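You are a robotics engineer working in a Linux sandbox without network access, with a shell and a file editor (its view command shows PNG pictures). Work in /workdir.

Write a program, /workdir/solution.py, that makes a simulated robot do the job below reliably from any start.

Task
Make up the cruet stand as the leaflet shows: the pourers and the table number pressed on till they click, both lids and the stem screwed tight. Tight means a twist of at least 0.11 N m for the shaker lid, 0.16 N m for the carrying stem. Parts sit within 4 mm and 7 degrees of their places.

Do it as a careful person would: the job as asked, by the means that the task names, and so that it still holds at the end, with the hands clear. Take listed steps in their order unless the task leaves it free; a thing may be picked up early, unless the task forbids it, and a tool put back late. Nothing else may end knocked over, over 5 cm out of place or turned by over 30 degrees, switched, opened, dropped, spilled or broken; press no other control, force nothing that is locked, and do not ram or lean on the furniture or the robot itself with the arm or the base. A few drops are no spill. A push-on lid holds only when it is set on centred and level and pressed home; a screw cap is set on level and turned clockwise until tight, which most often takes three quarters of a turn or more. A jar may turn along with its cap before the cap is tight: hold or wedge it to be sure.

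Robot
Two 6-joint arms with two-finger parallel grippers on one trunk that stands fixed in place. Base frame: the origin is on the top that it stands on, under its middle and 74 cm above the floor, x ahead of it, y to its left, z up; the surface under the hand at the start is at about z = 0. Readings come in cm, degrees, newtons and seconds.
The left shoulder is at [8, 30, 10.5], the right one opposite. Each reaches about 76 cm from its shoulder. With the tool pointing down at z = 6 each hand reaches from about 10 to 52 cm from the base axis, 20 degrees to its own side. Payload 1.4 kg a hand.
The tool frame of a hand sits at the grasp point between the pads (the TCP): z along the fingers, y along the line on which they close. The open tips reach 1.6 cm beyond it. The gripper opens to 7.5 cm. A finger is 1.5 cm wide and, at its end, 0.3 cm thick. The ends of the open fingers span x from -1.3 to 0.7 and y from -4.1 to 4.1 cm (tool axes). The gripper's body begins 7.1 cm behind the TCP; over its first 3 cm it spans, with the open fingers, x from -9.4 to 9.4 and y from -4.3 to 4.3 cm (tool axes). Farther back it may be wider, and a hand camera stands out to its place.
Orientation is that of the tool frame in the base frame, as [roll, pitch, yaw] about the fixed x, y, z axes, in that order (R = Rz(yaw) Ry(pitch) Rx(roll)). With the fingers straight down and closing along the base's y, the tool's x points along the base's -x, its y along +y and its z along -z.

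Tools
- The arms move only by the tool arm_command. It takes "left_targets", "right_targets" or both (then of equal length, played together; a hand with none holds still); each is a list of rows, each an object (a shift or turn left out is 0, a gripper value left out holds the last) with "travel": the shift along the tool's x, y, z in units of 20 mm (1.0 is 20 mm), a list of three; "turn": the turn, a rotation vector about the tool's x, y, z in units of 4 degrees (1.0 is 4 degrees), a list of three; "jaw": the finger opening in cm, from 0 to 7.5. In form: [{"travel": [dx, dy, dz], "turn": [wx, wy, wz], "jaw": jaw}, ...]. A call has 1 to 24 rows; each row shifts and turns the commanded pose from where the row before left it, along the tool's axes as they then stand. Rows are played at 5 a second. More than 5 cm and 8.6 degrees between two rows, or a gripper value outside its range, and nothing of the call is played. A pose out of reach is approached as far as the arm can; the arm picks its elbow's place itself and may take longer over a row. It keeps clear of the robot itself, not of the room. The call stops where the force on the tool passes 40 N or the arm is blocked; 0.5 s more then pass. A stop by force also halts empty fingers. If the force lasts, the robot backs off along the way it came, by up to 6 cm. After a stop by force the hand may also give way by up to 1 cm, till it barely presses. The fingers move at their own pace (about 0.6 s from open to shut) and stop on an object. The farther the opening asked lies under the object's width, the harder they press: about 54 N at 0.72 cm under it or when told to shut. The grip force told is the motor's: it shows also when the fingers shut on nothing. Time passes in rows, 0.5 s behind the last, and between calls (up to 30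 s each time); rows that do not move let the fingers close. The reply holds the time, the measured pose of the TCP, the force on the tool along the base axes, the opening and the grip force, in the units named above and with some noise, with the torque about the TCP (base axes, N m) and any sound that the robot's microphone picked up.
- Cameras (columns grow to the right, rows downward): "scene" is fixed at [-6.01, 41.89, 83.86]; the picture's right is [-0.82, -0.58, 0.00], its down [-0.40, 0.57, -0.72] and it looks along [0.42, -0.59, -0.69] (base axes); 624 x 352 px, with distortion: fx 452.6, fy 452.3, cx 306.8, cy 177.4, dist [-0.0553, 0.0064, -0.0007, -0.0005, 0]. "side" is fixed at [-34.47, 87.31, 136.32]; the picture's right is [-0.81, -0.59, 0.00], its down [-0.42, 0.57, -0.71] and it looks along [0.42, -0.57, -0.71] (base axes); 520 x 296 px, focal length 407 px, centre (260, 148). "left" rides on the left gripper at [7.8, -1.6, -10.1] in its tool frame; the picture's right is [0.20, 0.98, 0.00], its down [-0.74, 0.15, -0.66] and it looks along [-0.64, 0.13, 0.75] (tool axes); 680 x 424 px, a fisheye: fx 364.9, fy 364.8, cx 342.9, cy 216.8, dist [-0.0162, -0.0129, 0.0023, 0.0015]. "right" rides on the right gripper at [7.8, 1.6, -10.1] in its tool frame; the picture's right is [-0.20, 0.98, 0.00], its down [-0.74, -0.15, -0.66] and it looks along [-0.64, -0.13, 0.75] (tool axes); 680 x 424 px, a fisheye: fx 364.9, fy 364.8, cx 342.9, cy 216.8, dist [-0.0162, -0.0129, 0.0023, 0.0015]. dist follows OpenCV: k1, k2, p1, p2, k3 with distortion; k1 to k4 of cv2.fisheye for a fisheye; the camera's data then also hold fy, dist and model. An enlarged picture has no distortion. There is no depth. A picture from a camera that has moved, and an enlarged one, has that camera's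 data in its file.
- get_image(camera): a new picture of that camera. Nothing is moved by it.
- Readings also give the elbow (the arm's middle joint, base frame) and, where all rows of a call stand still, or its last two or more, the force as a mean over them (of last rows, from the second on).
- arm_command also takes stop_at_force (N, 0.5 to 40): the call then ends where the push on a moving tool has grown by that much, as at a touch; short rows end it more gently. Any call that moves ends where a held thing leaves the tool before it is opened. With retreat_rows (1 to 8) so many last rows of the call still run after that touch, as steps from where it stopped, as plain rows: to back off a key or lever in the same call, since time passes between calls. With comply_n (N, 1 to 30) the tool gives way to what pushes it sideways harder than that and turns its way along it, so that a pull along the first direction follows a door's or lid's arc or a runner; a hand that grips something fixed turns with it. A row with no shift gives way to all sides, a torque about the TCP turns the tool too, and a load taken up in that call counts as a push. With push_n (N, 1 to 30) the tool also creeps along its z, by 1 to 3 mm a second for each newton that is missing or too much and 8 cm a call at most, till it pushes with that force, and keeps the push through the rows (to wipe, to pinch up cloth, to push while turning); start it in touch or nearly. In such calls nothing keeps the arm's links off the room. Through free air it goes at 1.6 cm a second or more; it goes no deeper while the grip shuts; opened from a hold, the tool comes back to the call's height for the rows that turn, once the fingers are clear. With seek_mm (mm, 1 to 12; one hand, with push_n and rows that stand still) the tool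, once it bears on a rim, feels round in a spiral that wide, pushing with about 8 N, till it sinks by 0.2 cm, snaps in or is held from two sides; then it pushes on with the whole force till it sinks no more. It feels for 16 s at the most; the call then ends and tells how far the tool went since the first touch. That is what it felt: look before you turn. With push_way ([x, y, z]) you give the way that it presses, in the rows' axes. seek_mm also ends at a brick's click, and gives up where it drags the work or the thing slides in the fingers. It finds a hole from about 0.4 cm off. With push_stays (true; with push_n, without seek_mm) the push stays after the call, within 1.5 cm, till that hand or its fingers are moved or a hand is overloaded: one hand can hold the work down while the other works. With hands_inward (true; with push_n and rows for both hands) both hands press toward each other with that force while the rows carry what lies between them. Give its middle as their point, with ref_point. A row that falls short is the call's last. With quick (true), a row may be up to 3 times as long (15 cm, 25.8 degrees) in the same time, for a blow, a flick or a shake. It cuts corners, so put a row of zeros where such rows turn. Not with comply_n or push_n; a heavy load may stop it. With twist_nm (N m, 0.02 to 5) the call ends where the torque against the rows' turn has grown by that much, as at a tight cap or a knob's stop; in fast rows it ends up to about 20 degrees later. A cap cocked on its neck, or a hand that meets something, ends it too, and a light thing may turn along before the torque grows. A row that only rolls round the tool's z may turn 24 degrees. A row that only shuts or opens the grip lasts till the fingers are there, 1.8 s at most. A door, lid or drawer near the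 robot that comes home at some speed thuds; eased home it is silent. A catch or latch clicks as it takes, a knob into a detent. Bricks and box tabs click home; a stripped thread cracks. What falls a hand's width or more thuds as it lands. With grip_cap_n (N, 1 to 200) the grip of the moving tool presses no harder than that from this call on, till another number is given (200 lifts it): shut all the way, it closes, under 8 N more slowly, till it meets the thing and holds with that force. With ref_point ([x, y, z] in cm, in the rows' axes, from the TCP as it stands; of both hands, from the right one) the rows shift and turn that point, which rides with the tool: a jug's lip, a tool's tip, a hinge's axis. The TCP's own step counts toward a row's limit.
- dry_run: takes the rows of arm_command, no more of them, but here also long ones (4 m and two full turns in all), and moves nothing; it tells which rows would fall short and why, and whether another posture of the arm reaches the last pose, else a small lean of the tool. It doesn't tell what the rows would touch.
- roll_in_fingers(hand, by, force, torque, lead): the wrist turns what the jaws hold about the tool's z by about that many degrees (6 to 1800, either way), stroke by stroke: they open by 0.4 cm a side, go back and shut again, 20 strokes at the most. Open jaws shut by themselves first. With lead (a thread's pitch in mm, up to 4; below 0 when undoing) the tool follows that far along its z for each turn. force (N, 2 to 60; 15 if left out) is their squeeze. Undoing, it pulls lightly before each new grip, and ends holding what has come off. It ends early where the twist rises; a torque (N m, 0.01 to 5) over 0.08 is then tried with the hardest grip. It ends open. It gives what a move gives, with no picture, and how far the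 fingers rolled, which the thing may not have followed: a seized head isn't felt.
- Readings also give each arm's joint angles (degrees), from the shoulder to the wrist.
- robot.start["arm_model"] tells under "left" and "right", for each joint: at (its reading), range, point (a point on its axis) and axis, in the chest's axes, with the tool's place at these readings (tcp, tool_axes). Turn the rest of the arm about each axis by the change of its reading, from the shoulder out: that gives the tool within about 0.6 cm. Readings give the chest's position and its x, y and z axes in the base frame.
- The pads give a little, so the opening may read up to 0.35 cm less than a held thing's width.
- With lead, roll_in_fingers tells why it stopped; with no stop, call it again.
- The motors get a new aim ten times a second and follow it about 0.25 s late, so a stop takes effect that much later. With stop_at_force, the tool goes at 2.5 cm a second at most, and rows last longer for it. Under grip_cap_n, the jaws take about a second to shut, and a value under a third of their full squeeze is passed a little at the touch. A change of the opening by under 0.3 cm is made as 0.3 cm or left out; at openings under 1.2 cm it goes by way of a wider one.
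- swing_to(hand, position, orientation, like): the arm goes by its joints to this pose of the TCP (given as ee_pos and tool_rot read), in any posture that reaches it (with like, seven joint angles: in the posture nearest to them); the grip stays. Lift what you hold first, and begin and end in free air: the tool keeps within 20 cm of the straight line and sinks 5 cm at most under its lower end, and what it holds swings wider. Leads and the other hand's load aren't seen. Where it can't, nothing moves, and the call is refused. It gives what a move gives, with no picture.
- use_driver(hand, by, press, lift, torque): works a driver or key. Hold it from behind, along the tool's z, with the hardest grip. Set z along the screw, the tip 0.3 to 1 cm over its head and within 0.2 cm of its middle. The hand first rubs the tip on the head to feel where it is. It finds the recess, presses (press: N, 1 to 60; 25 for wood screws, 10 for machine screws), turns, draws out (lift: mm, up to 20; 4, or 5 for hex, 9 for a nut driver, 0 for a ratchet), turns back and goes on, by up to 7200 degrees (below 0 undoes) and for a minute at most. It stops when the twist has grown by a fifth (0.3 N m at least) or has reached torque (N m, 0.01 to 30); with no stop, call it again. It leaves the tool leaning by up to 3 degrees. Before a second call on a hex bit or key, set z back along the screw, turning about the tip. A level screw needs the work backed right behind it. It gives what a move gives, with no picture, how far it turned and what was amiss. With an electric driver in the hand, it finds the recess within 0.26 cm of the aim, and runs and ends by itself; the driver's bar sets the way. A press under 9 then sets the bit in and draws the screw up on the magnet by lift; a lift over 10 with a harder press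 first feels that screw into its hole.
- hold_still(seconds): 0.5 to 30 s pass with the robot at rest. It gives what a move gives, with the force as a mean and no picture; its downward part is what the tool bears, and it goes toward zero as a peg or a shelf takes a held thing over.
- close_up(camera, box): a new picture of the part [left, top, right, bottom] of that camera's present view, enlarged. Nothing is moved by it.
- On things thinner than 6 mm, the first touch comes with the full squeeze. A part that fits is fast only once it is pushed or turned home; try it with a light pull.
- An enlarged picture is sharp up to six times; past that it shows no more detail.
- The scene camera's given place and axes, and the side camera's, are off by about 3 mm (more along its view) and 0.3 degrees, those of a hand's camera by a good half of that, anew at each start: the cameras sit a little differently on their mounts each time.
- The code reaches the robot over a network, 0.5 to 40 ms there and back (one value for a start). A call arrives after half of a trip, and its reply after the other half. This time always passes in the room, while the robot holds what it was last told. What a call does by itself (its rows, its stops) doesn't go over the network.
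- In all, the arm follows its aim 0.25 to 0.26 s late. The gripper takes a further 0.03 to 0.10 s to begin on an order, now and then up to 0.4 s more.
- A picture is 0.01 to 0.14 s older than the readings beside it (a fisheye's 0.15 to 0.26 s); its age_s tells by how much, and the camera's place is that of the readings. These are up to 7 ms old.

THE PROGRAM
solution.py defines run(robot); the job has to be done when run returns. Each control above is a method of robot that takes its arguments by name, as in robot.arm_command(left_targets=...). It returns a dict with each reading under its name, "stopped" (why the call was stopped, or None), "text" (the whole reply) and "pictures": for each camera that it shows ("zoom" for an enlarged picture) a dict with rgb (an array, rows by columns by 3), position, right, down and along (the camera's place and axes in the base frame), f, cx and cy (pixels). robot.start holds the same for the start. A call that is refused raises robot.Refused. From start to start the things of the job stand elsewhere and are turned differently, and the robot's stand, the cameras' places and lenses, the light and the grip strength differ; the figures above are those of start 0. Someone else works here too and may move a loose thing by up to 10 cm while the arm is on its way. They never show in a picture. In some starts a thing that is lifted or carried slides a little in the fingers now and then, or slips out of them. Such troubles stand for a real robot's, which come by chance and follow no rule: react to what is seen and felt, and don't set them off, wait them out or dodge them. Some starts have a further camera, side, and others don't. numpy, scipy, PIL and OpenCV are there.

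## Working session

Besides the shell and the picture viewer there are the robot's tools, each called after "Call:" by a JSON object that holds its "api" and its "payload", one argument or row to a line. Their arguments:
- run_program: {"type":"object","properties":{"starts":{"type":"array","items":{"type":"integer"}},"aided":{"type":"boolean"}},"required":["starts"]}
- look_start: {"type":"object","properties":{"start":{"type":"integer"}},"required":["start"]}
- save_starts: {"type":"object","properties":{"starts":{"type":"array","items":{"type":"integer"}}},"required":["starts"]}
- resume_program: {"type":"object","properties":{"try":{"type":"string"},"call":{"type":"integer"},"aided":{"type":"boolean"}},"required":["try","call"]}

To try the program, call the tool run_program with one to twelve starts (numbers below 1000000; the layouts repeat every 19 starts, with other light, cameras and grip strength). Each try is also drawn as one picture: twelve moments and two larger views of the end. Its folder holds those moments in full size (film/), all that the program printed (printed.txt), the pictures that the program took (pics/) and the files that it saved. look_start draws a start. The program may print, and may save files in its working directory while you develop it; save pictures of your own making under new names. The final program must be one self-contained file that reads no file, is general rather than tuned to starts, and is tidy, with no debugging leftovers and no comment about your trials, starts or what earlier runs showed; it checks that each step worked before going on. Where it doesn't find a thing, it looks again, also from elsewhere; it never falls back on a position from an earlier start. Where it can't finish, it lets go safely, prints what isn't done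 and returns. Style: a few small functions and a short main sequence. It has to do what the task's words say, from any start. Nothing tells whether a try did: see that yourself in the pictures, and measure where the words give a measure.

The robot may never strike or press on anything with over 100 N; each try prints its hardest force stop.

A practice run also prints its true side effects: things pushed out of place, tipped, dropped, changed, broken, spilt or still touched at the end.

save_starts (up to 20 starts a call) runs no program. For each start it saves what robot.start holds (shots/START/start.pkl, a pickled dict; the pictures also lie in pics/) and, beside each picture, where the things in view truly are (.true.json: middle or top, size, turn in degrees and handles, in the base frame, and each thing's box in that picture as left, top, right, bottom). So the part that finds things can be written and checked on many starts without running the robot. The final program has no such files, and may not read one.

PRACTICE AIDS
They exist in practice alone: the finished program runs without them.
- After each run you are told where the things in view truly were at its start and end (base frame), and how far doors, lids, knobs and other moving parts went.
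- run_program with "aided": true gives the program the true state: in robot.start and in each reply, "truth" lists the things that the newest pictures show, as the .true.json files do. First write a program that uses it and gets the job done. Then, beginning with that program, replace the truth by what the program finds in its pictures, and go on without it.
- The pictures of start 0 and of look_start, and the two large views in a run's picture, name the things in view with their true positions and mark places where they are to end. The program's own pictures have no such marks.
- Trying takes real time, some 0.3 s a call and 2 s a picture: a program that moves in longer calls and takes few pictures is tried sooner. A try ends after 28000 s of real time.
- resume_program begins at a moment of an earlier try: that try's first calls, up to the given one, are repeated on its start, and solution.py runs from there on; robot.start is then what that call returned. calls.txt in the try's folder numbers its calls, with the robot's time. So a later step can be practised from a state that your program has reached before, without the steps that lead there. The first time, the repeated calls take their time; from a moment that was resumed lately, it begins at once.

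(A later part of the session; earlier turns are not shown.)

```bash
cd /workdir; ls; wc -l src/*; cat build.sh; cat src/m1_geo.py src/dbg.py src/m2_shapes.py
```

```text
build.sh
dev
mont.py
pics
runs
shots
solution.py
src
start0
tmp
   71 src/dbg.py
  138 src/m1_geo.py
  148 src/m2_shapes.py
  165 src/m3_see.py
  315 src/m4_world.py
  244 src/m5_plan.py
  193 src/m6_find.py
  189 src/m7_hands.py
   91 src/m8_task.py
   27 src/x1.py
   44 src/x_resume.py
 1625 total
#!/bin/bash
# usage: build.sh extra.py...   (dev build)
cd /workdir/src; cat m1_geo.py dbg.py m[2-9]_*.py "$@" > ../solution.py
"""Make up a cruet stand with two arms.

One Kalman filter holds the poses of all things and cameras and the errors of both arms. It is fed by fitting the
outlines of the parts' models to pictures. Grasps and paths are planned against the same models.
Lengths are in cm, angles in degrees, poses are 4 x 4 matrices, and every part's frame sits at its foot, z up.
"""
import itertools
import re
from collections import namedtuple
from copy import copy
from functools import partial

import cv2
import numpy as np
from scipy.sparse.csgraph import dijkstra
from scipy.spatial.distance import cdist
from scipy.spatial.transform import Rotation


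class Trouble(Exception):
    """A step did not work."""


class Missing(Trouble):
    """A thing is not where it was thought to be."""

    def __init__(self, thing):
        super().__init__(f'the {thing.name} is not where it was')
        thing.misses = 9


# ---------------------------------------------------------------- geometry

inv = np.linalg.inv
length = partial(np.linalg.norm, axis=-1)
X, Y, Z = np.eye(3)


def unit(v):
    return v / (length(v)[..., None] + 1e-12)


def frame(axes, at=(0, 0, 0)):
    T = np.zeros(np.broadcast_shapes(np.shape(axes)[:-2], np.shape(at)[:-1]) + (4, 4))
    T[..., :3, :3], T[..., :3, 3], T[..., 3, 3] = axes, at, 1
    return T


def pose(turn=(0, 0, 0), at=(0, 0, 0)):
    axes = Rotation.from_rotvec(np.reshape(turn, (-1, 3)), degrees=True).as_matrix()
    return frame(axes.reshape(np.shape(turn) + (3,)), at)


def shift(x=0.0, y=0.0, z=0.0):
    return frame(np.eye(3), np.stack(np.broadcast_arrays(x, y, z), -1))


def spin(axis, angle):
    return pose(np.multiply.outer(angle, axis))


def nudge(T, step):
    return T @ pose(step[..., :3], step[..., 3:])


def change(A, B):
    """The turn and shift, in A's axes, that take A to B."""
    D = inv(A) @ B
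    turn = Rotation.from_matrix(D[..., :3, :3].reshape(-1, 3, 3)).as_rotvec(degrees=True)
    return np.concatenate([turn.reshape(D.shape[:-2] + (3,)), D[..., :3, 3]], -1)


def apply(T, points):
    return np.asarray(points) @ T[:3, :3].T + T[:3, 3]


def adjoint(T):
    """Maps a small turn and shift in T's own axes to the frame that T is given in."""
    R = T[:3, :3]
    return np.block([[R, np.zeros((3, 3))], [np.radians(np.cross(T[:3, 3], R.T).T), R]])


def tilt(T):
    return np.degrees(np.arccos(np.clip(T[..., 2, 2], -1, 1)))


def lying(T):
    return 45 < tilt(T) < 135


def heading(v):
    return np.degrees(np.arctan2(v[..., 1], v[..., 0]))


def leaning(yaw, lean):
    """A tool whose fingers point down, leant towards the compass direction yaw."""
    return spin(Z, yaw) @ spin(Y, 180 - np.asarray(lean))


# ---------------------------------------------------------------- kinematics

LINKS = np.array([[0, 0, 0], [2, 0, 0], [0, 0, 26.4], [24.5, 0, 6], [7.4, 0, 0], [0, 0, 0]])
AXES = np.array([Z, Y, Y, Y, Z, X])
FLANGE = pose(90 * Y, (16.63, 0, -4.4))
LOW = np.array([-115, -88, -62, -88, -88, -118])
HIGH = np.array([115, 118, 85, 88, 88, 118])


def forward(base, q):
    """Frames of the six links and of the tool."""
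    frames = [shift(*base)]
    for i in range(6):
        frames.append(frames[-1] @ pose(q[..., i, None] * AXES[i], LINKS[i]))
    return frames[1:] + [frames[-1] @ FLANGE]


def inverse(base, T):
    """Joint angles for tool poses; the arm is stretched where they lie out of reach."""
    T = T @ inv(FLANGE)
    wrist, d = T[..., :3, 3] - base, T[..., :3, 0]
    out = unit(wrist * [1, 1, 0])
    across = np.cross(Z, out)
    pitch = np.arctan2(-d[..., 2], np.sum(d * out, -1))
    r = length(wrist[..., :2]) - LINKS[1, 0] - LINKS[4, 0] * np.cos(pitch)
    z = wrist[..., 2] + LINKS[4, 0] * np.sin(pitch)
    a, b, c = length(LINKS[2]), length(LINKS[3]), np.hypot(r, z)
    upper = np.arctan2(z, r) + np.arccos(np.clip((a * a + c * c - b * b) / (2 * a * c), -1, 1))
    fore = np.arctan2(z - a * np.sin(upper), r - a * np.cos(upper)) - np.arctan2(LINKS[3, 2], LINKS[3, 0])
    top = np.sin(pitch)[..., None] * out + np.cos(pitch)[..., None] * Z
    roll = np.arctan2(np.sum(T[..., :3, 1] * top, -1), np.sum(T[..., :3, 2] * top, -1))
    return np.degrees(np.stack([np.arctan2(out[..., 1], out[..., 0]), np.pi / 2 - upper, upper - fore - np.pi / 2,
                                pitch + fore, np.arcsin(np.clip(np.sum(d * across, -1), -1, 1)), roll], -1))


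def joint_room(q):
    return np.minimum(q - LOW, HIGH - q).min(-1)


import builtins, pickle, time
np.set_printoptions(precision=2, suppress=True, linewidth=200)
class DBG:
    truth = []; n = 0; keep = True; dump = False; last = {}; t = 0; calls = 0; pics = []
    NAMES = {'stand': 'cruet stand base', 'oil': 'small oil cruet', 'vinegar': 'small vinegar cruet', 'salt': 'glazed salt shaker', 'pepper': 'glazed pepper shaker',
             'holder': 'toothpick holder', 'pourer': 'cruet pourer', 'lid': 'shaker lid', 'stem': 'carrying stem', 'number': 'table number', 'tray': 'cruet tray'}
    @staticmethod
    def log(*a):
        with open('log.txt', 'a') as f: builtins.print(f'[{DBG.calls}|{DBG.t:.0f}]', *a, file=f)
    @staticmethod
    def true(body):
        key = next((k for k in DBG.NAMES if k in body.name.split(' ')), None)
        c = [t for t in DBG.truth if key and t['name'] == DBG.NAMES[key] and 'size' in t]
        if not c: return None
        return min(c, key=lambda t: length(apply(body.T, [0, 0, t['size'][2] / 2]) - t['centre']))
    @staticmethod
    def err(body):
        t = DBG.true(body)
        return '' if t is None else '%s tilt %.0f/%s' % (np.round(apply(body.T, [0, 0, t['size'][2] / 2]) - t['centre'], 2), tilt(body.T), t['tilt'])
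    @staticmethod
    def looked(room, camera, p, bodies, found, seen, u):
        DBG.n += 1
        DBG.log('look', DBG.n, camera.name, '|u|=%.1f' % length(u), ' '.join('%s:%.2f/%d' % (b.name.replace(' ', '_') or 'f', f, s) for b, f, s in zip(bodies, found, seen) if s > 3))
        if DBG.keep:
            b, placed, others, balls = room.stage(camera, p)
            R = p.render(placed + others, balls)
            if DBG.dump: pickle.dump(({**p.__dict__, 'rgb': p.rgb.astype(np.uint8), 'tints': None}, [(x.name, T) for x, (_, T) in zip(b, placed)], [T for _, T in others], balls), open('d%03d.pkl' % DBG.n, 'wb'))
            im = (255 * (p.rgb[:, :, ::-1] / 255) ** .7).astype(np.uint8).copy()
            for m, T in placed:
                for x in p.outline(m, T, R)[1]: cv2.circle(im, tuple(np.rint(x * 16).astype(int).tolist()), 11, (255, 255, 0), -1, cv2.LINE_AA, 4)
            cv2.imwrite('v%03d_%s.jpg' % (DBG.n, camera.name), im, [1, 88])
    @staticmethod
    def located(thing, q, T):
        b = copy(thing); b.parent, b.local = None, T
        others = [a for a, B in DBG.best if length(middle(thing.shape, B) - middle(thing.shape, T)) > 3]
        t = DBG.true(b)
        DBG.log('located', thing.name, '%.2f/%.2f' % (q, max(others + [0])), DBG.err(b) or T[:3, 3], 'axis %.0f' % heading(T[:3, 2]) if tilt(T) > 45 else 'yaw %.0f' % heading(T[:3, 0]), t and t['yaw'])
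    @staticmethod
    def show(tag, arm, *parts):
        DBG.log('  ##', tag, arm.reply[arm.name+'_force'], arm.reply[arm.name+'_moment'], 'z %.2f' % arm.given[2,3], arm.jaw, *['%s %d %d |' % (t['centre'], t['yaw'], t['tilt']) for p in parts if (t := DBG.true(p))], DBG.err(parts[0]))
    @staticmethod
    def save(room, thing, views, area):
        for v in views:
            if not hasattr(v.picture, 'id'):
                v.picture.id = DBG.saved = getattr(DBG, 'saved', 0) + 1
                pickle.dump(({**v.picture.__dict__, 'rgb': v.picture.rgb.astype(np.uint8), 'tints': None}, v.back, [(0 if m is PALM else 1 if m is FINGERS[1].mesh else -1, T) for m, T in v.hands], v.balls), open('p%03d.pkl' % DBG.saved, 'wb'))
        with open('spots.pkl', 'ab') as f: pickle.dump((thing.name, [v.picture.id for v in views], area, [(t.name, t.T) for t in room.things], DBG.truth), f)
    @staticmethod
    def wrap(robot):
        class W:
            def __getattr__(s, k):
                f = getattr(robot, k)
                if not callable(f) or k == 'Refused': return f
                def g(**kw):
                    r = f(**kw); DBG.calls += 1
                    if r.get('truth'):
                        names = {t['name'] for t in r['truth']}
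                        DBG.truth = r['truth'] + [t for t in DBG.truth if t['name'] not in names or (t['name'] in ('cruet tray', 'cruet pourer', 'shaker lid') and sum(u['name'] == t['name'] for u in r['truth']) < 2 and all(length(np.subtract(t['centre'], u['centre'])) > 2.5 for u in r['truth'] if u['name'] == t['name']))][:14]
                    DBG.t = r.get('time', DBG.t)
                    if k not in ('get_image', 'close_up'):
                        extra = {a: v for a, v in r.items() if not a.startswith(('left_', 'right_', 'chest')) and a not in ('text', 'truth', 'pictures', 'time') and v is not None and 'joints allow' not in a and not a.startswith(('stops so', 'stopped in'))}
                        opts = {a: v for a, v in kw.items() if not a.endswith('targets') and a != 'push_way'}
                        if extra or set(opts) - {'grip_cap_n'}:
                            h = 'left' if 'left_targets' in kw else 'right'
                            DBG.log('  call', h[0], opts, 'pos', r.get(h + '_ee_pos'), 'F', r.get(h + '_force'), 'M', r.get(h + '_moment'), extra)
                    return r
                return g
        DBG.truth = robot.start.get('truth', [])
        return W()


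# ---------------------------------------------------------------- models of the things

# How the logarithms of red, green and blue change when a thing of that colour is entered across its outline.
# Zeros stand for a change either way. Plain things only hide others.
COLOURS = dict(dict.fromkeys(['plain', 'steel', 'plate', 'glaze', 'paper', 'hand'], (0, 0, 0)),
               yellow=(.5, .5, -1), red=(1, -1, 0), green=(-1, 1, 0), white=(.33, .33, .33), black=(-.33, -.33, -.33),
               wood=(.6, -1, -.3), tray=(0, -.3, -.7))
POLARITY = np.array(list(COLOURS.values()), np.float32)
BACKDROPS = np.isin([*COLOURS, 'table'], ['tray', 'paper', 'table'])

Mesh = namedtuple('Mesh', 'quads normals quad_colours edges edge_colours')
Solid = namedtuple('Solid', 'radius low high x y half_x half_y wall', defaults=(0, 0, 0, 0, None))
Grip = namedtuple('Grip', 'height depth width yaws', defaults=[np.arange(0, 360, 15)])
# A shape's tilts are those at which it may rest, with how likely each is; its turns are the span of distinct yaws.
Shape = namedtuple('Shape', 'mesh solids grip tilts turns socket', defaults=(None, {0: 1}, 360, None))
STANDING = {0: 1, 90: .7}


def loft(colour, rings, T=np.eye(4), step=0.5):
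    """Faces and edges of the surface through anticlockwise rings, listed from the bottom over the outside to the top."""
    rings = apply(T, rings)
    V = np.concatenate([np.linspace(a, b, int(length(b - a).max() / step) + 1, endpoint=False)
                        for a, b in zip(rings, rings[1:])] + [rings[-1:]])
    W = np.roll(V, -1, 1)
    quads = np.stack([V[:-1], W[:-1], W[1:], V[1:]], 2)
    n = unit(np.cross(quads[:, :, 2] - quads[:, :, 0], quads[:, :, 3] - quads[:, :, 1]))
    edges = np.concatenate([np.stack([V[1:-1], W[1:-1], n[:-1], n[1:]], 2).reshape(-1, 4, 3),
                            np.stack([V[:-1], V[1:], n, np.roll(n, 1, 1)], 2).reshape(-1, 4, 3)])
    edges = edges[(length(edges[:, 0] - edges[:, 1]) > 1e-3) & (np.sum(edges[:, 2] * edges[:, 3], 1) < .99999)]
    c = list(COLOURS).index(colour)
    return Mesh(quads.reshape(-1, 4, 3), n.reshape(-1, 3), np.full(n[..., 0].size, c), edges, np.full(len(edges), c))


def lathe(colour, profile, T=np.eye(4), sides=32):
    a = np.arange(sides) * 2 * np.pi / sides
    circle = np.c_[np.cos(a), np.sin(a), 0 * a] * 2 / (1 + np.cos(np.pi / sides))
    return loft(colour, [r * circle + z * Z for r, z in profile], T)


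def ring(colour, inner, outer, low, high, at):
    return lathe(colour, [(inner, low), (outer, low), (outer, high), (inner, high), (inner, low)], shift(*at))


def slab(colour, half_x, half_y, profile, T=np.eye(4), step=0.5):
    """A rectangle swept with a profile of (corner radius, height); a radius of None closes the surface."""
    corners = np.array([[1, 1], [-1, 1], [-1, -1], [1, -1], [1, 1]]) * [half_x, half_y]
    centres, angles = [], []
    for k, (a, b) in enumerate(zip(corners, corners[1:])):
        side = np.linspace(a, b, int(length(b - a) / step) + 1, endpoint=False)
        centres += [a] * 6 + list(side)
        angles += list(np.linspace(k, k + 1, 6, endpoint=False)) + [k + 1] * len(side)
    centres, angles = np.c_[centres, np.zeros(len(centres))], np.array(angles) * np.pi / 2
    outward = np.c_[np.cos(angles), np.sin(angles), 0 * angles]
    return loft(colour, [(0 * centres if r is None else centres + r * outward) + z * Z for r, z in profile], T, 2 * step)


def merge(*meshes):
    return Mesh(*map(np.concatenate, zip(*meshes)))


def cruet(colour):
    profile = [(0, 0), (2.21, 0), (2.4, .21), (2.4, 6.1), (2.14, 7.2), (1.6, 8), (1.28, 8.8), (1.15, 9.6), (1.15, 10.6),
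               (.85, 10.6), (.85, 8), (0, 8)]
    solids = [Solid(2.4, 0, 7.3), Solid(1.7, 0, 8.7), Solid(1.15, 0, 10.6)]
    return Shape(lathe(colour, profile), solids, Grip(5.2, .3, 4.8), STANDING, 0)


def shaker(colour):
    profile = [(0, 0), (1.72, 0), (1.9, .21), (1.9, 4.6), (1.7, 5), (1.42, 5.01), (1.42, 6), (1.2, 6), (1.2, 5), (0, 5)]
    return Shape(lathe(colour, profile), [Solid(1.9, 0, 5), Solid(1.45, 0, 6)], Grip(3.4, .8, 3.8), STANDING, 0)


def socket(radius, height):
    return Shape(ring('plain', radius - .35, radius, 0, height, (0, 0)), [Solid(radius, 0, height)])


def finger(side):
    """A finger whose pad lies in the plane y = 0."""
    sections = [(-6.3, .5, -9.4, .2, 2.6), (-5.1, .5, -9.4, .2, 2.6), (-3.4, .75, -5.5, .2, 1.6), (-2, .7, -3.75, .17, 1.1),
                (-1, .7, -2.65, .04, .7), (1.56, .67, -.52, 0, .27)]
    rings = []
    for z, front, back, inner, outer in sections:
        low, high = sorted([side * inner, side * outer])
        corners = np.array([[front, low, z], [front, high, z], [back, high, z], [back, low, z], [front, low, z]])
        rings.append(np.concatenate([np.linspace(a, b, n, endpoint=False)
                                     for a, b, n in zip(corners, corners[1:], (2, 10, 2, 10))]))
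    return loft('hand', rings + [0 * rings[-1] + rings[-1].mean(0)])


RINGS = dict(yellow=(3, 6.2, 2.55), red=(3, -6.2, 2.55), white=(-3.8, 6.2, 2.05), black=(-3.8, -6.2, 2.05),
             green=(-4, 0, 1.75))
STUD = (3, 0)
STAND = Shape(
    merge(slab('plate', 4.1, 7.1, [(None, 0), (2, .3), (2.9, .3), (2.9, .9), (None, .9)]),
          lathe('steel', [(1.1, .9), (1.1, 1.3), (.3, 1.3), (.3, 2.6), (0, 2.6)], shift(*STUD), 20),
          *[ring(colour, r, r + .35, .9, 2.5, (x, y)) for colour, (x, y, r) in RINGS.items()]),
    [Solid(2.9, 0, .9, 0, 0, 4.1, 7.1), Solid(.3, 0, 2.6, *STUD)]
    + [Solid(r + .17, 0, 2.5, x, y, wall=.17) for x, y, r in RINGS.values()])
HOLDER = Shape(
    merge(lathe('green', [(0, 0), (1.45, 0), (1.6, .2), (1.6, 4.4), (1.27, 4.4), (1.27, 3), (0, 3)]),
          lathe('plain', [(0, 3), (1.15, 3), (1.15, 6.5), (0, 6.5)], sides=12)),
    [Solid(1.6, 0, 4.4), Solid(1.2, 0, 6.6)], Grip(3.6, .8, 3.2), STANDING, 0)
LID = Shape(
    lathe('steel', [(0, 0), (1.9, 0), (1.9, 1), (1.76, 1.4), (1.53, 1.7), (.8, 1.87), (0, 1.9)]),
    [Solid(1.9, 0, 1.9)], Grip(.85, 1.2, 3.8), {0: 1, 180: .7}, 0)
STEM = Shape(
    merge(lathe('steel', [(0, 0), (1.15, 0), (1.15, 1.9), (.49, 2.45), (.49, 9.9)]),
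          lathe('wood', [(0, 9.9), (1.05, 9.9), (1.4, 10.4), (1.4, 12.7), (1.05, 13.1), (0, 13.1)]),
          lathe('steel', [(.38, 13.1), (.38, 14.1), (.25, 14.3), (0, 14.3)], sides=20)),
    [Solid(1.15, 0, 2.2), Solid(.5, 0, 14.3), Solid(1.4, 9.9, 13.1)], Grip(11.5, .3, 2.8), STANDING, 0,
    socket(1.5, 1.8))
POURER = Shape(
    merge(lathe('black', [(0, 0), (.65, 0), (.76, .3), (.76, 1.45), (1.25, 1.451), (1.25, 2.45), (0, 2.5)]),
          lathe('steel', [(.26, 2.5), (.26, 4.2)], sides=16), lathe('plain', [(.26, 4.2), (.7, 5.5), (0, 5.6)], sides=8)),
    [Solid(.76, 0, 2), Solid(1.25, 1.45, 2.5), Solid(.7, 2, 5.6)], Grip(2.5, 1.1, 2.5), {0: 1, 90: .9}, 0,
    socket(1.2, 1.3))
NUMBER = Shape(
    merge(lathe('red', [(0, 0), (1.2, 0), (1.2, 1.5), (.9, 1.64), (0, 1.64)]),
          slab('red', .16, 2.15, [(None, 1.64), (.05, 1.64), (.05, 5), (None, 5)])),
    [Solid(1.2, 0, 1.6), Solid(.05, 1.6, 5, 0, 0, .16, 2.15)], Grip(2.3, 1.15, 4.4, np.array([0, 180])), {0: 1, 105: 1})
TRAY = Shape(slab('tray', 14.3, 11.8, [(None, 0), (1.7, 0), (1.7, .95), (.5, .4), (None, .4)], step=1),
             [Solid(1.7, 0, .4, 0, 0, 14.3, 11.8), Solid(1.5, 0, .8, 0, 0, 14.3, 11.8, .2)], turns=180)
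LEAFLET = Shape(slab('paper', .1, 21.1, [(None, 0), (.02, 0), (.02, 30.5), (None, 30.5)], step=1),
                [Solid(.1, 0, 30.5, 0, 0, .2, 21)], None, {29: 1}, 50)
KINDS = {'stand': STAND, 'first tray': TRAY, 'second tray': TRAY, 'leaflet': LEAFLET, 'oil cruet': cruet('yellow'),
         'vinegar cruet': cruet('red'), 'toothpick holder': HOLDER, 'table number': NUMBER,
         'pepper shaker': shaker('black'), 'stem': STEM, 'first pourer': POURER, 'second pourer': POURER,
         'salt shaker': shaker('glaze'), 'first lid': LID, 'second lid': LID}
FINGERS = {side: Shape(finger(side), []) for side in (-1, 1)}
PALM = slab('plain', 1, 4.3, [(None, -8.8), (.1, -8.8), (.1, -5.8), (None, -5.8)], shift(.3))


def row_of_balls(start, end, radius):
    return np.c_[np.linspace(start, end, n := int(length(np.subtract(end, start)) / max(radius, .6)) + 2), [radius] * n]


# Balls (x, y, z, radius) that fill a finger, the rest of the hand, and the links that carry it.
FINGER_BALLS = np.concatenate([row_of_balls((.7 - r, r, z), (back + r, r, z), r) for z, back, r in [
    (1.43, -.6, .15), (.8, -1.3, .21), (0, -2, .27), (-1, -2.7, .36), (-2, -3.8, .55), (-3.4, -5.6, .8),
    (-5.4, -9.4, 1.3)]])
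HAND_BALLS = np.concatenate(
    [row_of_balls((x, -3.2, -7.8), (x, 3.2, -7.8), 1.4) for x in (-.7, -3.2, -5.6, -8.1)]
    + [row_of_balls((-4.4, 0, -11), (-4.4, 0, -17), 3.1), row_of_balls((-8.2, -2, -9.8), (-8.2, 2, -9.8), 1.4),
       row_of_balls((-1, 0, -11.5), (7, 0, -11.5), 1.5)])
LINK_BALLS = {0: row_of_balls((0, 0, -7), (0, 0, 0), 5), 1: row_of_balls((0, 0, 0), (0, 0, 26.4), 4.5),
              2: row_of_balls((3, 0, 5), (24.5, 0, 6), 4), 3: row_of_balls((7.4, 0, 0), (7.4, 0, 7), 3.5)}
```

```bash
cd /workdir; cat src/m3_see.py src/m4_world.py
```

```text
# ---------------------------------------------------------------- pictures

class Picture:
    """A picture with its lens."""

    def __init__(self, data):
        self.rgb = data['rgb'].astype(np.float32)
        self.size = np.array(self.rgb.shape[1::-1])
        self.focal = np.array([data['f'], data.get('fy', data['f'])])
        self.centre = np.array([data['cx'], data['cy']])
        self.model, self.dist = data.get('model'), data.get('dist')
        u, _, vt = np.linalg.svd(np.array([data['right'], data['down'], data['along']]).T)
        self.given = frame(u @ vt, data['position'])

    def project(self, Q):
        """Pixels of points in the camera's frame."""
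        if self.model == 'fisheye':
            r = length(Q[..., :2]) + 1e-9
            angle = np.minimum(np.arctan2(r, Q[..., 2]), 1.4)
            xy = Q[..., :2] * (angle * np.polyval(np.r_[self.dist[::-1], 1], angle ** 2) / r)[..., None]
        else:
            xy = np.clip(Q[..., :2] / np.maximum(Q[..., 2:], 1e-3), -1.5, 1.5)
            if self.model:
                k1, k2, p1, p2, k3 = self.dist
                r2 = np.sum(xy * xy, -1, keepdims=True)
                xy = xy * (np.polyval([k3, k2, k1, 1], r2) + 2 * xy @ [[p2], [p1]]) + r2 * [p2, p1]
        return xy * self.focal + self.centre

    def inside(self, uv, border=0):
        return ((uv > border) & (uv < self.size - 1 - border)).all(-1)

    def pixel(self, uv):
        """Index of the nearest pixels."""
        uv = np.clip(uv + .5, 0, self.size - 1).astype(int)
        return uv[..., 1], uv[..., 0]

    def render(self, placed, balls=np.zeros((0, 4))):
        """Distance and colour per pixel of (mesh, pose) pairs and of balls, all in the camera's frame."""
        outlines, far, colours = [], [], []
        for mesh, T in placed:
            front = np.sum((inv(T)[:3, 3] - mesh.quads[:, 0]) * mesh.normals, 1) > 0
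            Q = apply(T, mesh.quads[front])
            uv = self.project(Q)
            shown = (Q[..., 2].min(1) > 1) & (uv.max(1) > 0).all(1) & (uv.min(1) < self.size).all(1)
            outlines += list(uv[shown])
            far += list(length(Q[shown].mean(1)))
            colours += list(mesh.quad_colours[front][shown])
        balls = balls[balls[:, 2] > balls[:, 3]]
        across = unit(np.cross(balls[:, :3], Y))
        rim = balls[:, None, :3] + 1.1 * balls[:, None, 3:] * np.stack(
            [np.cos(a) * across + np.sin(a) * np.cross(unit(balls[:, :3]), across) for a in np.arange(10) * np.pi / 5], 1)
        outlines += list(self.project(rim))
        far += list(length(balls[:, :3]) - balls[:, 3])
        face = np.full(self.rgb.shape[:2], -1, np.int32)
        for k in np.argsort(far)[::-1].tolist():
            cv2.fillConvexPoly(face, np.rint(outlines[k] * 16).astype(np.int32), k, 8, 4)
        return np.append(far, 1e3)[face], np.array(colours + [0] * len(balls) + [-1])[face]

    def outline(self, mesh, T, rendered=None):
        """The visible outline of a mesh: its points, their pixels, outward normals, colours and weights."""
        E = mesh.edges
        middle = (E[:, 0] + E[:, 1]) / 2
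        sight = inv(T)[:3, 3] - middle
        keep = (np.sum(sight * E[:, 2], 1) * np.sum(sight * E[:, 3], 1) < 0) & (mesh.edge_colours > 0)
        E, points, colours = E[keep], middle[keep], mesh.edge_colours[keep]
        Q = apply(T, points)
        uv, far = self.project(Q), length(Q)
        along = self.project(apply(T, E[:, 1])) - self.project(apply(T, E[:, 0]))
        normals = unit(along[:, ::-1] * [1, -1])
        outward = self.project(apply(T, points + .01 * (E[:, 2] + E[:, 3]))) - uv
        normals *= np.sign(np.sum(normals * outward, 1))[:, None]
        keep = Q[:, 2] > 2
        if rendered:
            depth, colour = rendered
            outer, inner = self.pixel(uv + 2.5 * normals), self.pixel(uv - 1.5 * normals)
            keep &= (self.inside(uv, 6) & (depth[outer] > far - .45) & (depth[inner] > far - 2)
                     & (colour[inner] == colours) & ((colour[outer] != colours) | (depth[outer] > far + 3)))
        return points[keep], uv[keep], normals[keep], colours[keep], np.minimum(length(along)[keep] / 4, 1.5)

    def motion(self, T, points):
        """Pixels that points of a body move per degree and per cm of the body's own turn and shift."""
        steps = np.concatenate([np.radians(np.cross(np.eye(3)[:, None], points)), np.eye(3)[:, None] + 0 * points])
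        return np.moveaxis(self.project(apply(T, points + steps / 1e3)) - self.project(apply(T, points)), 0, -1) * 1e3

    def edges(self, uv, normals, colours, reach):
        """Offsets along the normals, and strengths, of the four likeliest edges of the right colour at each point."""
        offsets = np.arange(-reach - 2, reach + 2.01, .5)
        profile = 0
        for aside in (-1.5, 0, 1.5):
            at = ((uv + aside * normals[:, ::-1] * [1, -1])[:, None] + offsets[:, None] * normals[:, None])
            profile += cv2.remap(self.rgb, at.astype(np.float32), None, cv2.INTER_CUBIC, None, cv2.BORDER_REPLICATE) / 3
        root = np.sqrt(np.maximum(profile, 0) + 12)
        steep = length(profile[:, 2:-6] - profile[:, 6:-2]) / (2 * root[:, 4:-4].mean(2))
        step, polarity = 2 * np.log(root[:, :-8] / root[:, 8:]), POLARITY[colours][:, None]
        agrees = np.sum(step * polarity, 2) / (length(step) * length(polarity) + .02)
        gate = np.where(polarity.any(2), np.clip(4 * agrees, 0, 1), 1)[:, 1:-1]
        a, b, c = steep[:, :-2], steep[:, 1:-1], steep[:, 2:]
        where = offsets[5:-5] + .5 * np.clip(.5 * (a - c) / np.minimum(a - 2 * b + c, -1e-6), -.5, .5)
        strength = np.where((b > a) & (b >= c), gate * b * b / (b * b + 1.44), 0)
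        best = np.argsort(-strength, 1)[:, :4]
        return np.take_along_axis(where, best, 1), np.take_along_axis(strength, best, 1)

    def contrast(self, uv, normals, colours, gap):
        """From -0.3 to 1: how well the colour steps across the outline at each point."""
        if not hasattr(self, 'tints'):
            weights = np.where(POLARITY.any(1)[:, None], POLARITY, .33)
            self.tints = np.log(cv2.GaussianBlur(self.rgb, (0, 0), 1.2) + 12) @ weights.T
        step = self.tints[self.pixel(uv - gap * normals) + (colours,)] - self.tints[self.pixel(uv + gap * normals) + (colours,)]
        return np.maximum(np.tanh(4 * np.where(POLARITY[colours].any(-1), step, np.abs(step))), -.3) * self.inside(uv)


def search(picture, uv, normals, colours, weights, motion):
    """Try out the main ways in which an outline may be off. Gives the best offset, and what stays free after it."""
    rng = np.random.default_rng(0)
    some = rng.choice(len(uv), min(len(uv), 300), False, weights / weights.sum())
    uv, normals, colours, motion = uv[some], normals[some], colours[some], motion[some]
    _, spread, ways = np.linalg.svd(np.concatenate(motion) / np.sqrt(len(uv)), full_matrices=False)
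    count = min(np.sum(spread > 1), 8) if spread[0] > 2.5 else 0
    spread, ways = spread[:count], ways[:count]
    best = np.zeros((1, count))
    if count:
        tries = rng.normal(size=(int(np.clip(300 * spread[0], 1000, 5000)), count)) * 1.4
        for gap in np.geomspace(np.clip(spread[0] / 2, 3.5, 14), 2, 5 + 3 * (spread[0] > 8)):
            moved = uv + np.moveaxis(motion @ ways.T @ tries.T, 2, 0)
            score = picture.contrast(moved, normals, colours, gap).mean(1) - .003 * np.sum(tries ** 2, 1)
            best = tries[np.argsort(-score)[:30]]
            tries = np.r_[best, np.repeat(best, 20, 0) + rng.normal(size=(600, count)) * np.minimum((.6 * gap - .5) / spread, .5)]
    return best[0] @ ways, np.eye(motion.shape[2]) - ways.T * np.maximum(1 - 1.5 / spread, 0) @ ways


def fit(picture, placed, others, balls, root):
    """Fit (mesh, pose) pairs to a picture. Each has seven unknowns, turn, shift and swelling, which are root @ u
    with u of unit variance. Gives u, what the picture tells of it, and each mesh's share of found outline."""
    roots = root.reshape(len(placed), 7, -1)
    u, trust = np.zeros(len(root)), np.ones(len(placed))
    for reach in 0, 8, 5, 4:
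        now = [(mesh, nudge(T, (r @ u)[:6])) for (mesh, T), r in zip(placed, roots)]
        rendered = picture.render(now + others, balls)
        lines = [picture.outline(mesh, T, rendered) for mesh, T in now]
        motion = np.concatenate([picture.motion(T, line[0]) @ r[:6] for (_, T), line, r in zip(now, lines, roots)])
        _, uv, normals, colours, weights = map(np.concatenate, zip(*lines))
        owner = np.repeat(np.arange(len(lines)), [len(line[0]) for line in lines])
        seen = np.bincount(owner, weights, len(placed))
        if len(uv) < 10:
            return 0 * u, np.zeros_like(root), 0 * seen, 0 * seen
        if reach == 0:
            free = np.eye(len(u))
            for group in [owner >= 0] + [owner == k for k in np.argsort(-seen) if seen[k] > 8]:
                step, rest = search(picture, (uv + motion @ u)[group], normals[group], colours[group], weights[group],
                                    motion[group] @ free)
                u, free = u + free @ step, free @ rest
            continue
        offsets, strengths = picture.edges(uv, normals, colours, reach)
        rows = np.einsum('ij,ijk->ik', normals, motion) + roots[owner, 6]
        offsets += (rows @ u - roots[owner, 6] @ u)[:, None]
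        for blur in np.geomspace(reach / 2.5, max(reach / 6, .7), 6):
            likely = strengths * np.exp(-.5 * ((offsets - (rows @ u)[:, None]) / blur) ** 2)
            share = likely / (likely.sum(1, keepdims=True) + .1) * (weights * trust[owner])[:, None] / (2 * blur) ** 2
            told = rows.T * share.sum(1) @ rows
            u = np.linalg.solve(told + np.eye(len(u)), rows.T @ np.sum(share * offsets, 1))
        found = np.bincount(owner, weights * likely.max(1), len(placed)) / (seen + 1e-6)
        trust = np.clip(found * 10 - 1.2, 0, 1) * np.clip(seen / 10 - .5, 0, 1) if reach < 8 else trust
    return u, told, found, seen


# ---------------------------------------------------------------- what is known of the room

class Belief:
    """A Kalman filter over the errors of all bodies."""

    def __init__(self):
        self.cov, self.bodies = np.zeros((0, 0)), []

    def add(self, body, spread):
        slot = slice(len(self.cov), len(self.cov) + len(spread))
        self.cov = np.pad(self.cov, (0, len(spread)))
        self.cov[slot, slot] = np.diag(np.square(spread))
        self.bodies.append(body)
        return slot

    def whiten(self, rows, noise):
        """The root of a measurement's covariance, and the gain from the whitened measurement to the errors."""
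        root = np.linalg.cholesky(rows @ self.cov @ rows.T + np.diag(np.square(noise)))
        return root, np.linalg.solve(root, rows @ self.cov).T

    def update(self, gain, u, share):
        self.cov -= gain @ share @ gain.T
        step = gain @ u
        for body in self.bodies:
            body.correct(step[body.slot])

    def transform(self, slot, rows):
        self.cov[slot] = rows @ self.cov
        self.cov[:, slot] = self.cov @ rows.T


def spread(turn, at):
    return np.r_[np.ones(3) * turn, np.ones(3) * at]


class Body:
    """Something rigid whose pose on its parent is estimated."""

    def __init__(self, parent, local, doubt, shape=None, name=''):
        self.parent, self.local, self.shape, self.name, self.misses = parent, local, shape, name, 0
        self.belief = parent.belief if parent else Belief()
        self.slot = self.belief.add(self, doubt)

    @property
    def T(self):
        return self.parent.T @ self.local if self.parent else self.local

    def chain(self):
        """This body and all that carry it."""
        return [self] + (self.parent.chain() if self.parent else [])

    def correct(self, step):
        self.local = nudge(self.local, step)

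    def motion(self):
        """How the errors turn and shift this body in the room."""
        rows = self.parent.motion() if self.parent else np.zeros((6, len(self.belief.cov)))
        rows[:, self.slot] += adjoint(self.T)
        return rows

    def error(self, other):
        """How the errors turn and shift this body, in its own axes, against another."""
        return adjoint(inv(self.T)) @ (self.motion() - other.motion())

    def doubt(self, other):
        rows = self.error(other)
        return rows @ self.belief.cov @ rows.T

    def loosen(self, turn, at):
        """Allow for an unknown turn and shift of that size, given in the room's axes."""
        axes = np.kron(np.eye(2), self.T[:3, :3])
        self.belief.cov[self.slot, self.slot] += axes.T * spread(turn, at) ** 2 @ axes

    def attach(self, parent):
        self.belief.transform(self.slot, self.error(parent))
        self.parent, self.local = parent, inv(parent.T) @ self.T

    def put(self, parent, local, turn, at):
        """Forget what was known of this body and start again from a pose."""
        self.belief.transform(self.slot, np.zeros((6, len(self.belief.cov))))
        self.parent, self.local, self.misses = parent, local, 0
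        self.loosen(turn, at)

    def constrain(self, other, misfit, noise):
        """Take in that misfit(pose on the other body) is about zero."""
        T = inv(other.T) @ self.T
        slope = np.array([misfit(nudge(T, step)) - misfit(T) for step in np.eye(6) / 1e3]).T * 1e3
        root, gain = self.belief.whiten(slope @ self.error(other), noise)
        self.belief.update(gain, np.linalg.solve(root, -misfit(T)), np.eye(len(root)))

    def distance(self, points):
        """From points to this body's solids; under zero within them."""
        P, nearest = apply(inv(self.T), points), np.full(len(points), 99.0)
        corners = self.shape.mesh.quads[::7, 0]
        near = ((P > corners.min(0) - 9) & (P < corners.max(0) + 9)).all(1)
        P = P[near]
        for s in self.shape.solids:
            x, y = np.abs(P[:, 0] - s.x) - s.half_x, np.abs(P[:, 1] - s.y) - s.half_y
            flat = outside(x, y) - s.radius
            flat = np.abs(flat) - s.wall if s.wall else flat
            nearest[near] = np.minimum(nearest[near], outside(flat, np.maximum(s.low - P[:, 2], P[:, 2] - s.high)))
        return nearest


def outside(a, b):
    return np.hypot(np.maximum(a, 0), np.maximum(b, 0)) + np.minimum(np.maximum(a, b), 0)


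def read_pose(reply, hand):
    return frame(Rotation.from_euler('xyz', reply[hand + '_tool_rot'], degrees=True).as_matrix(), reply[hand + '_ee_pos'])


class Arm(Body):
    """An arm whose joints differ from their readings by an offset, a slope, their play and a slow drift."""
    PLAY = np.array([.22, .22, .22, .22, .22, .42])
    STIFFNESS = np.radians([80, 80, 80, 10, 10, 10])
    DRIFT = .4

    def __init__(self, robot, table, name):
        super().__init__(table, None, np.repeat([2, .6, .08, self.DRIFT], 6), name=name)
        self.robot, self.errors = robot, np.r_[np.zeros(12), self.PLAY, np.zeros(6)]
        self.base = np.r_[robot.start['arm_model'][name]['point'][0][:2], robot.start['chest position'][2]]
        self.fingers = {side: Body(self, np.eye(4), spread(.1, .02), shape) for side, shape in FINGERS.items()}
        self.read, self.lag = inverse(self.base, read_pose(robot.start, name)), np.zeros(6)
        self.held, self.shut, self.heard, self.side = None, False, '', np.sign(self.base[1])
        self.home = self.lookout(25 * self.side)
        self.sense(robot.start)
        self.aim = self.given
        self.mount = inv(self.given) @ Picture(robot.start['pictures'][name]).given
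        self.camera = Body(self, self.mount, spread(.17, (.13, .13, .22)), name=name)

    def lookout(self, towards):
        """A high pose from which the hand's camera sees the table in that direction."""
        return forward(self.base, np.array([towards, -10, 3, 84, 0, 0]))[-1]

    def terms(self, read, lag):
        return np.hstack([np.eye(6), np.diag((read - [0, 30, -10, 55, 0, 0]) / 40), np.diag(lag), np.eye(6)])

    @property
    def q(self):
        return self.read + self.terms(self.read, self.lag) @ self.errors

    @property
    def T(self):
        return forward(self.base, self.q)[-1]

    def correct(self, step):
        self.errors += step

    def motion(self):
        joints = np.array([adjoint(T)[:, :3] @ axis for T, axis in zip(forward(self.base, self.q), AXES)]).T
        rows = np.zeros((6, len(self.belief.cov)))
        rows[:, self.slot] = joints @ self.terms(self.read, self.lag)
        return rows

    def drift(self, travel):
        keep, slot = np.exp(-travel / 50), slice(self.slot.stop - 6, self.slot.stop)
        self.errors[-6:] *= keep
        self.belief.transform(slot, np.eye(len(self.belief.cov))[slot] * keep)
        self.belief.cov[slot, slot] += np.eye(6) * self.DRIFT ** 2 * (1 - keep ** 2)

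    def sense(self, reply, corners=()):
        """Take in the readings after a move that went by these joint readings."""
        self.reply, self.given, self.jaw = reply, read_pose(reply, self.name), reply[self.name + '_grip_width']
        travel = 0
        for read in [*corners, inverse(self.base, self.given)]:
            self.lag = np.clip(self.lag - (read - self.read) / self.PLAY, -1, 1)
            travel, self.read = travel + length(read - self.read), read
        self.drift(travel)
        for side, finger in self.fingers.items():
            finger.local = shift(y=side * self.jaw / 2)

    def reading_for(self, q, lag):
        return q - self.terms(q - self.errors[:6], lag) @ self.errors

    def play(self, poses, corners=(), touching=False, **options):
        """Command poses, given as they would be read, and tell why the move ended early, if it did.
        In free air the aim is then taken to be where the tool is."""
        steps = change(np.concatenate([[self.aim], poses[:-1]]), poses)
        rows = [dict(travel=list(step[3:] / 2), turn=list(step[:3] / 4)) for step in steps]
        for first in range(0, len(rows), 24):
            reply = self.robot.arm_command(**{self.name + '_targets': rows[first:first + 24]}, **options)
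            self.heard += reply.get('heard') or ''
            short = re.search(r'out of reach.*?(\d+)', reply['text'])
            if stopped := reply['stopped'] or short and 'out of reach':
                poses, corners = poses[:first + int(short[1])] if short else poses, ()
                break
        self.sense(reply, corners)
        self.aim = poses[-1] if touching and not reply['stopped'] else self.given
        if self.held and self.jaw < self.held.shape.grip.width - 1:
            part, self.held = self.held, None
            part.put(self.parent, shift(*part.T[:2, 3]), 0, 0)
            raise Missing(part)
        return stopped

    def follow(self, corners, pace=2.5):
        """Move by the joints through true joint angles."""
        ways = np.diff([self.q, *corners], axis=0)
        reads = [self.reading_for(q, -np.clip(way / self.PLAY, -1, 1)) for q, way in zip(corners, ways)]
        poses = []
        for a, b in zip([self.read] + reads, reads):
            fine = forward(self.base, np.linspace(a, b, 9))[-1]
            steps = change(fine[:-1], fine[1:])
            count = int(12 * max(length(steps[:, 3:]).max() / pace, length(steps[:, :3]).max() / 7.5)) + 2
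            eased = (1 - np.cos(np.linspace(0, np.pi, count + 1)[1:, None])) / 2
            poses += list(forward(self.base, a + eased * (b - a))[-1])
        if stopped := self.play(np.array(poses + poses[-1:]), reads[:-1]):
            raise Trouble(f'the {self.name} arm was stopped: {stopped}')

    def pressing(self, q, at):
        """How far the joints' aims must be set off, per newton, for the tool to bear straight down on a point."""
        levers = [np.cross(T[..., :3, :3] @ axis, at - T[..., :3, 3])[..., 2] for T, axis in zip(forward(self.base, q), AXES)]
        return -np.stack(levers, -1) / 100 / self.STIFFNESS

    def line(self, goal, pace=.6, turn=5, pivot=None, press=None, **options):
        """Move the tool, or a pivot that rides with it, straight to a true pose. With press, it is in touch with
        something and comes to bear straight down with that many newtons."""
        offset = inv(self.T) @ (self.T if pivot is None else pivot)
        step = change(self.T @ offset, goal @ offset)
        count = int(max(length(step[3:]) / pace, length(step[:3]) / turn, 0 if press is None else 3)) + 1
        shares = np.r_[np.arange(1, count + 1) / count, 1][:, None]
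        q = inverse(self.base, nudge(self.T @ offset, shares * step) @ inv(offset))
        reads = np.array([self.reading_for(a, np.clip(self.lag - (a - self.q) / self.PLAY, -1, 1)) for a in q])
        if press is not None:
            ramp, at = np.minimum(shares * count / 4, 1), (forward(self.base, q)[-1] @ offset)[:, :3, 3]
            reads += (1 - ramp) * (inverse(self.base, self.aim) - self.read) + ramp * press * self.pressing(q, at)
        return self.play(forward(self.base, reads)[-1], touching=press is not None, **options)

    def settle(self, goal, way):
        """Come to a pose with every joint turning as it will when the tool goes on in that way, so that no play is left."""
        q = inverse(self.base, goal)
        back = inverse(self.base, shift(*-way) @ goal) - q
        self.follow([q + np.where(back < -.15, np.minimum(back, -.9), np.maximum(back, .9)), q], pace=.8)

    def grip(self, jaw):
        self.shut = jaw == 0
        self.sense(self.robot.arm_command(**{self.name + '_targets': [dict(jaw=float(min(jaw, 7.5))), {}, {}]}))

    def bulk(self):
        return self.balls(self.q, self.jaw)

    def balls(self, q, jaw, fingers=True):
        """Balls (x, y, z, radius) that fill the hand, what it holds, and the links, at these joint angles."""
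        hand = [(FINGER_BALLS + [0, jaw / 2, 0, 0]) * [1, side, 1, 1] for side in (-1, 1) if fingers]
        hand += [[[*self.mount[:3, 3] - 1.3 * self.mount[:3, 2], 2]], HAND_BALLS]
        if self.held and fingers:
            skin = self.held.shape.mesh.quads[:, 0]
            hand.append(np.pad(apply(self.held.local, skin[::len(skin) // 90 | 1]), ((0, 0), (0, 1))))
        frames = forward(self.base, q)
        groups = [(frames[-1], np.concatenate(hand))] + [(frames[i], balls) for i, balls in LINK_BALLS.items()]
        placed = [balls[:, :3] @ np.swapaxes(T[..., :3, :3], -1, -2) + T[..., None, :3, 3] for T, balls in groups]
        centres, radii = np.concatenate(placed, -2), np.concatenate([balls[:, 3:] for _, balls in groups])
        return np.concatenate([centres, np.broadcast_to(radii, centres.shape[:-1] + (1,))], -1)


class Room:
    """The robot, its cameras and the things on the table."""

    def __init__(self, robot):
        self.robot, self.things = robot, []
        self.table = Body(None, np.eye(4), np.zeros(6))
        self.arms = [Arm(robot, self.table, name) for name in ('left', 'right')]
        self.lenses = {name: Picture(data) for name, data in robot.start['pictures'].items()}
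        self.scene = Body(self.table, self.lenses['scene'].given, spread(.3, (.3, .3, .5)), name='scene')

    def other(self, arm):
        return self.arms[arm is self.arms[0]]

    def view(self, camera, picture):
        """The estimated pose from which a picture was taken."""
        if camera is self.scene:
            return camera.T @ inv(self.lenses[camera.name].given) @ picture.given
        return camera.T @ inv(camera.parent.given @ camera.parent.mount) @ picture.given

    def snap(self, camera, at=None, half=8):
        """A new picture; enlarged, if a point is given, to about half cm round it. None if that is not in view."""
        if at is None:
            return Picture(self.robot.get_image(camera=camera.name)['pictures'][camera.name])
        lens, Q = self.lenses[camera.name], apply(inv(camera.T), at)
        uv, reach = lens.project(Q), max(half * lens.focal[0] / length(Q), 24)
        if Q[2] < 0 or not lens.inside(uv, 10):
            return None
        box = np.clip([uv - reach, uv + reach], 0, lens.size).astype(int).ravel().tolist()
        return Picture(self.robot.close_up(camera=camera.name, box=box)['pictures']['zoom'])

    def stage(self, camera, picture):
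        """The bodies in a picture with their meshes and poses, and what else hides them, in the camera's frame."""
        back, bodies = inv(self.view(camera, picture)), []
        for body in self.things + [finger for arm in self.arms for finger in arm.fingers.values()]:
            Q = apply(back @ body.T, body.shape.mesh.quads[::11, 0])
            if np.any((Q[:, 2] > 1) & picture.inside(picture.project(Q), -20)):
                bodies.append(body)
        balls = np.concatenate([arm.balls(arm.q, 0, False) for arm in self.arms if arm is not camera.parent])
        return (bodies, [(body.shape.mesh, back @ body.T) for body in bodies],
                [(PALM, back @ arm.T) for arm in self.arms], np.c_[apply(back, balls[:, :3]), balls[:, 3]])

    def look(self, camera, at=None, half=8, picture=None):
        """Correct the belief by a picture. Gives, for each body that should be well in view, how much of it was found."""
        picture = picture or self.snap(camera, at, half)
        bodies, placed, others, balls = self.stage(camera, picture) if picture else [[]] * 4
        if not bodies:
            return {}
        rows = np.concatenate([np.pad(body.error(camera), ((0, 1), (0, 0))) for body in bodies])
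        noise = np.concatenate([np.r_[spread(.15, .02 + .0004 * length(T[:3, 3])),
                                      .4 + .015 * picture.focal[0] / length(T[:3, 3])] for _, T in placed])
        root, gain = camera.belief.whiten(rows, noise)
        u, told, found, seen = fit(picture, placed, others, balls, root)
        camera.belief.update(gain, u, np.eye(len(u)) - inv(np.eye(len(u)) + told))
        DBG.looked(self, camera, picture, bodies, found, seen, u)  # dbg
        for body, share, amount in zip(bodies, found, seen):
            if amount > 20:
                body.misses = (body.misses + 1) * (share < .15)
        return {body: share for body, share, amount in zip(bodies, found, seen) if amount > 10}
```

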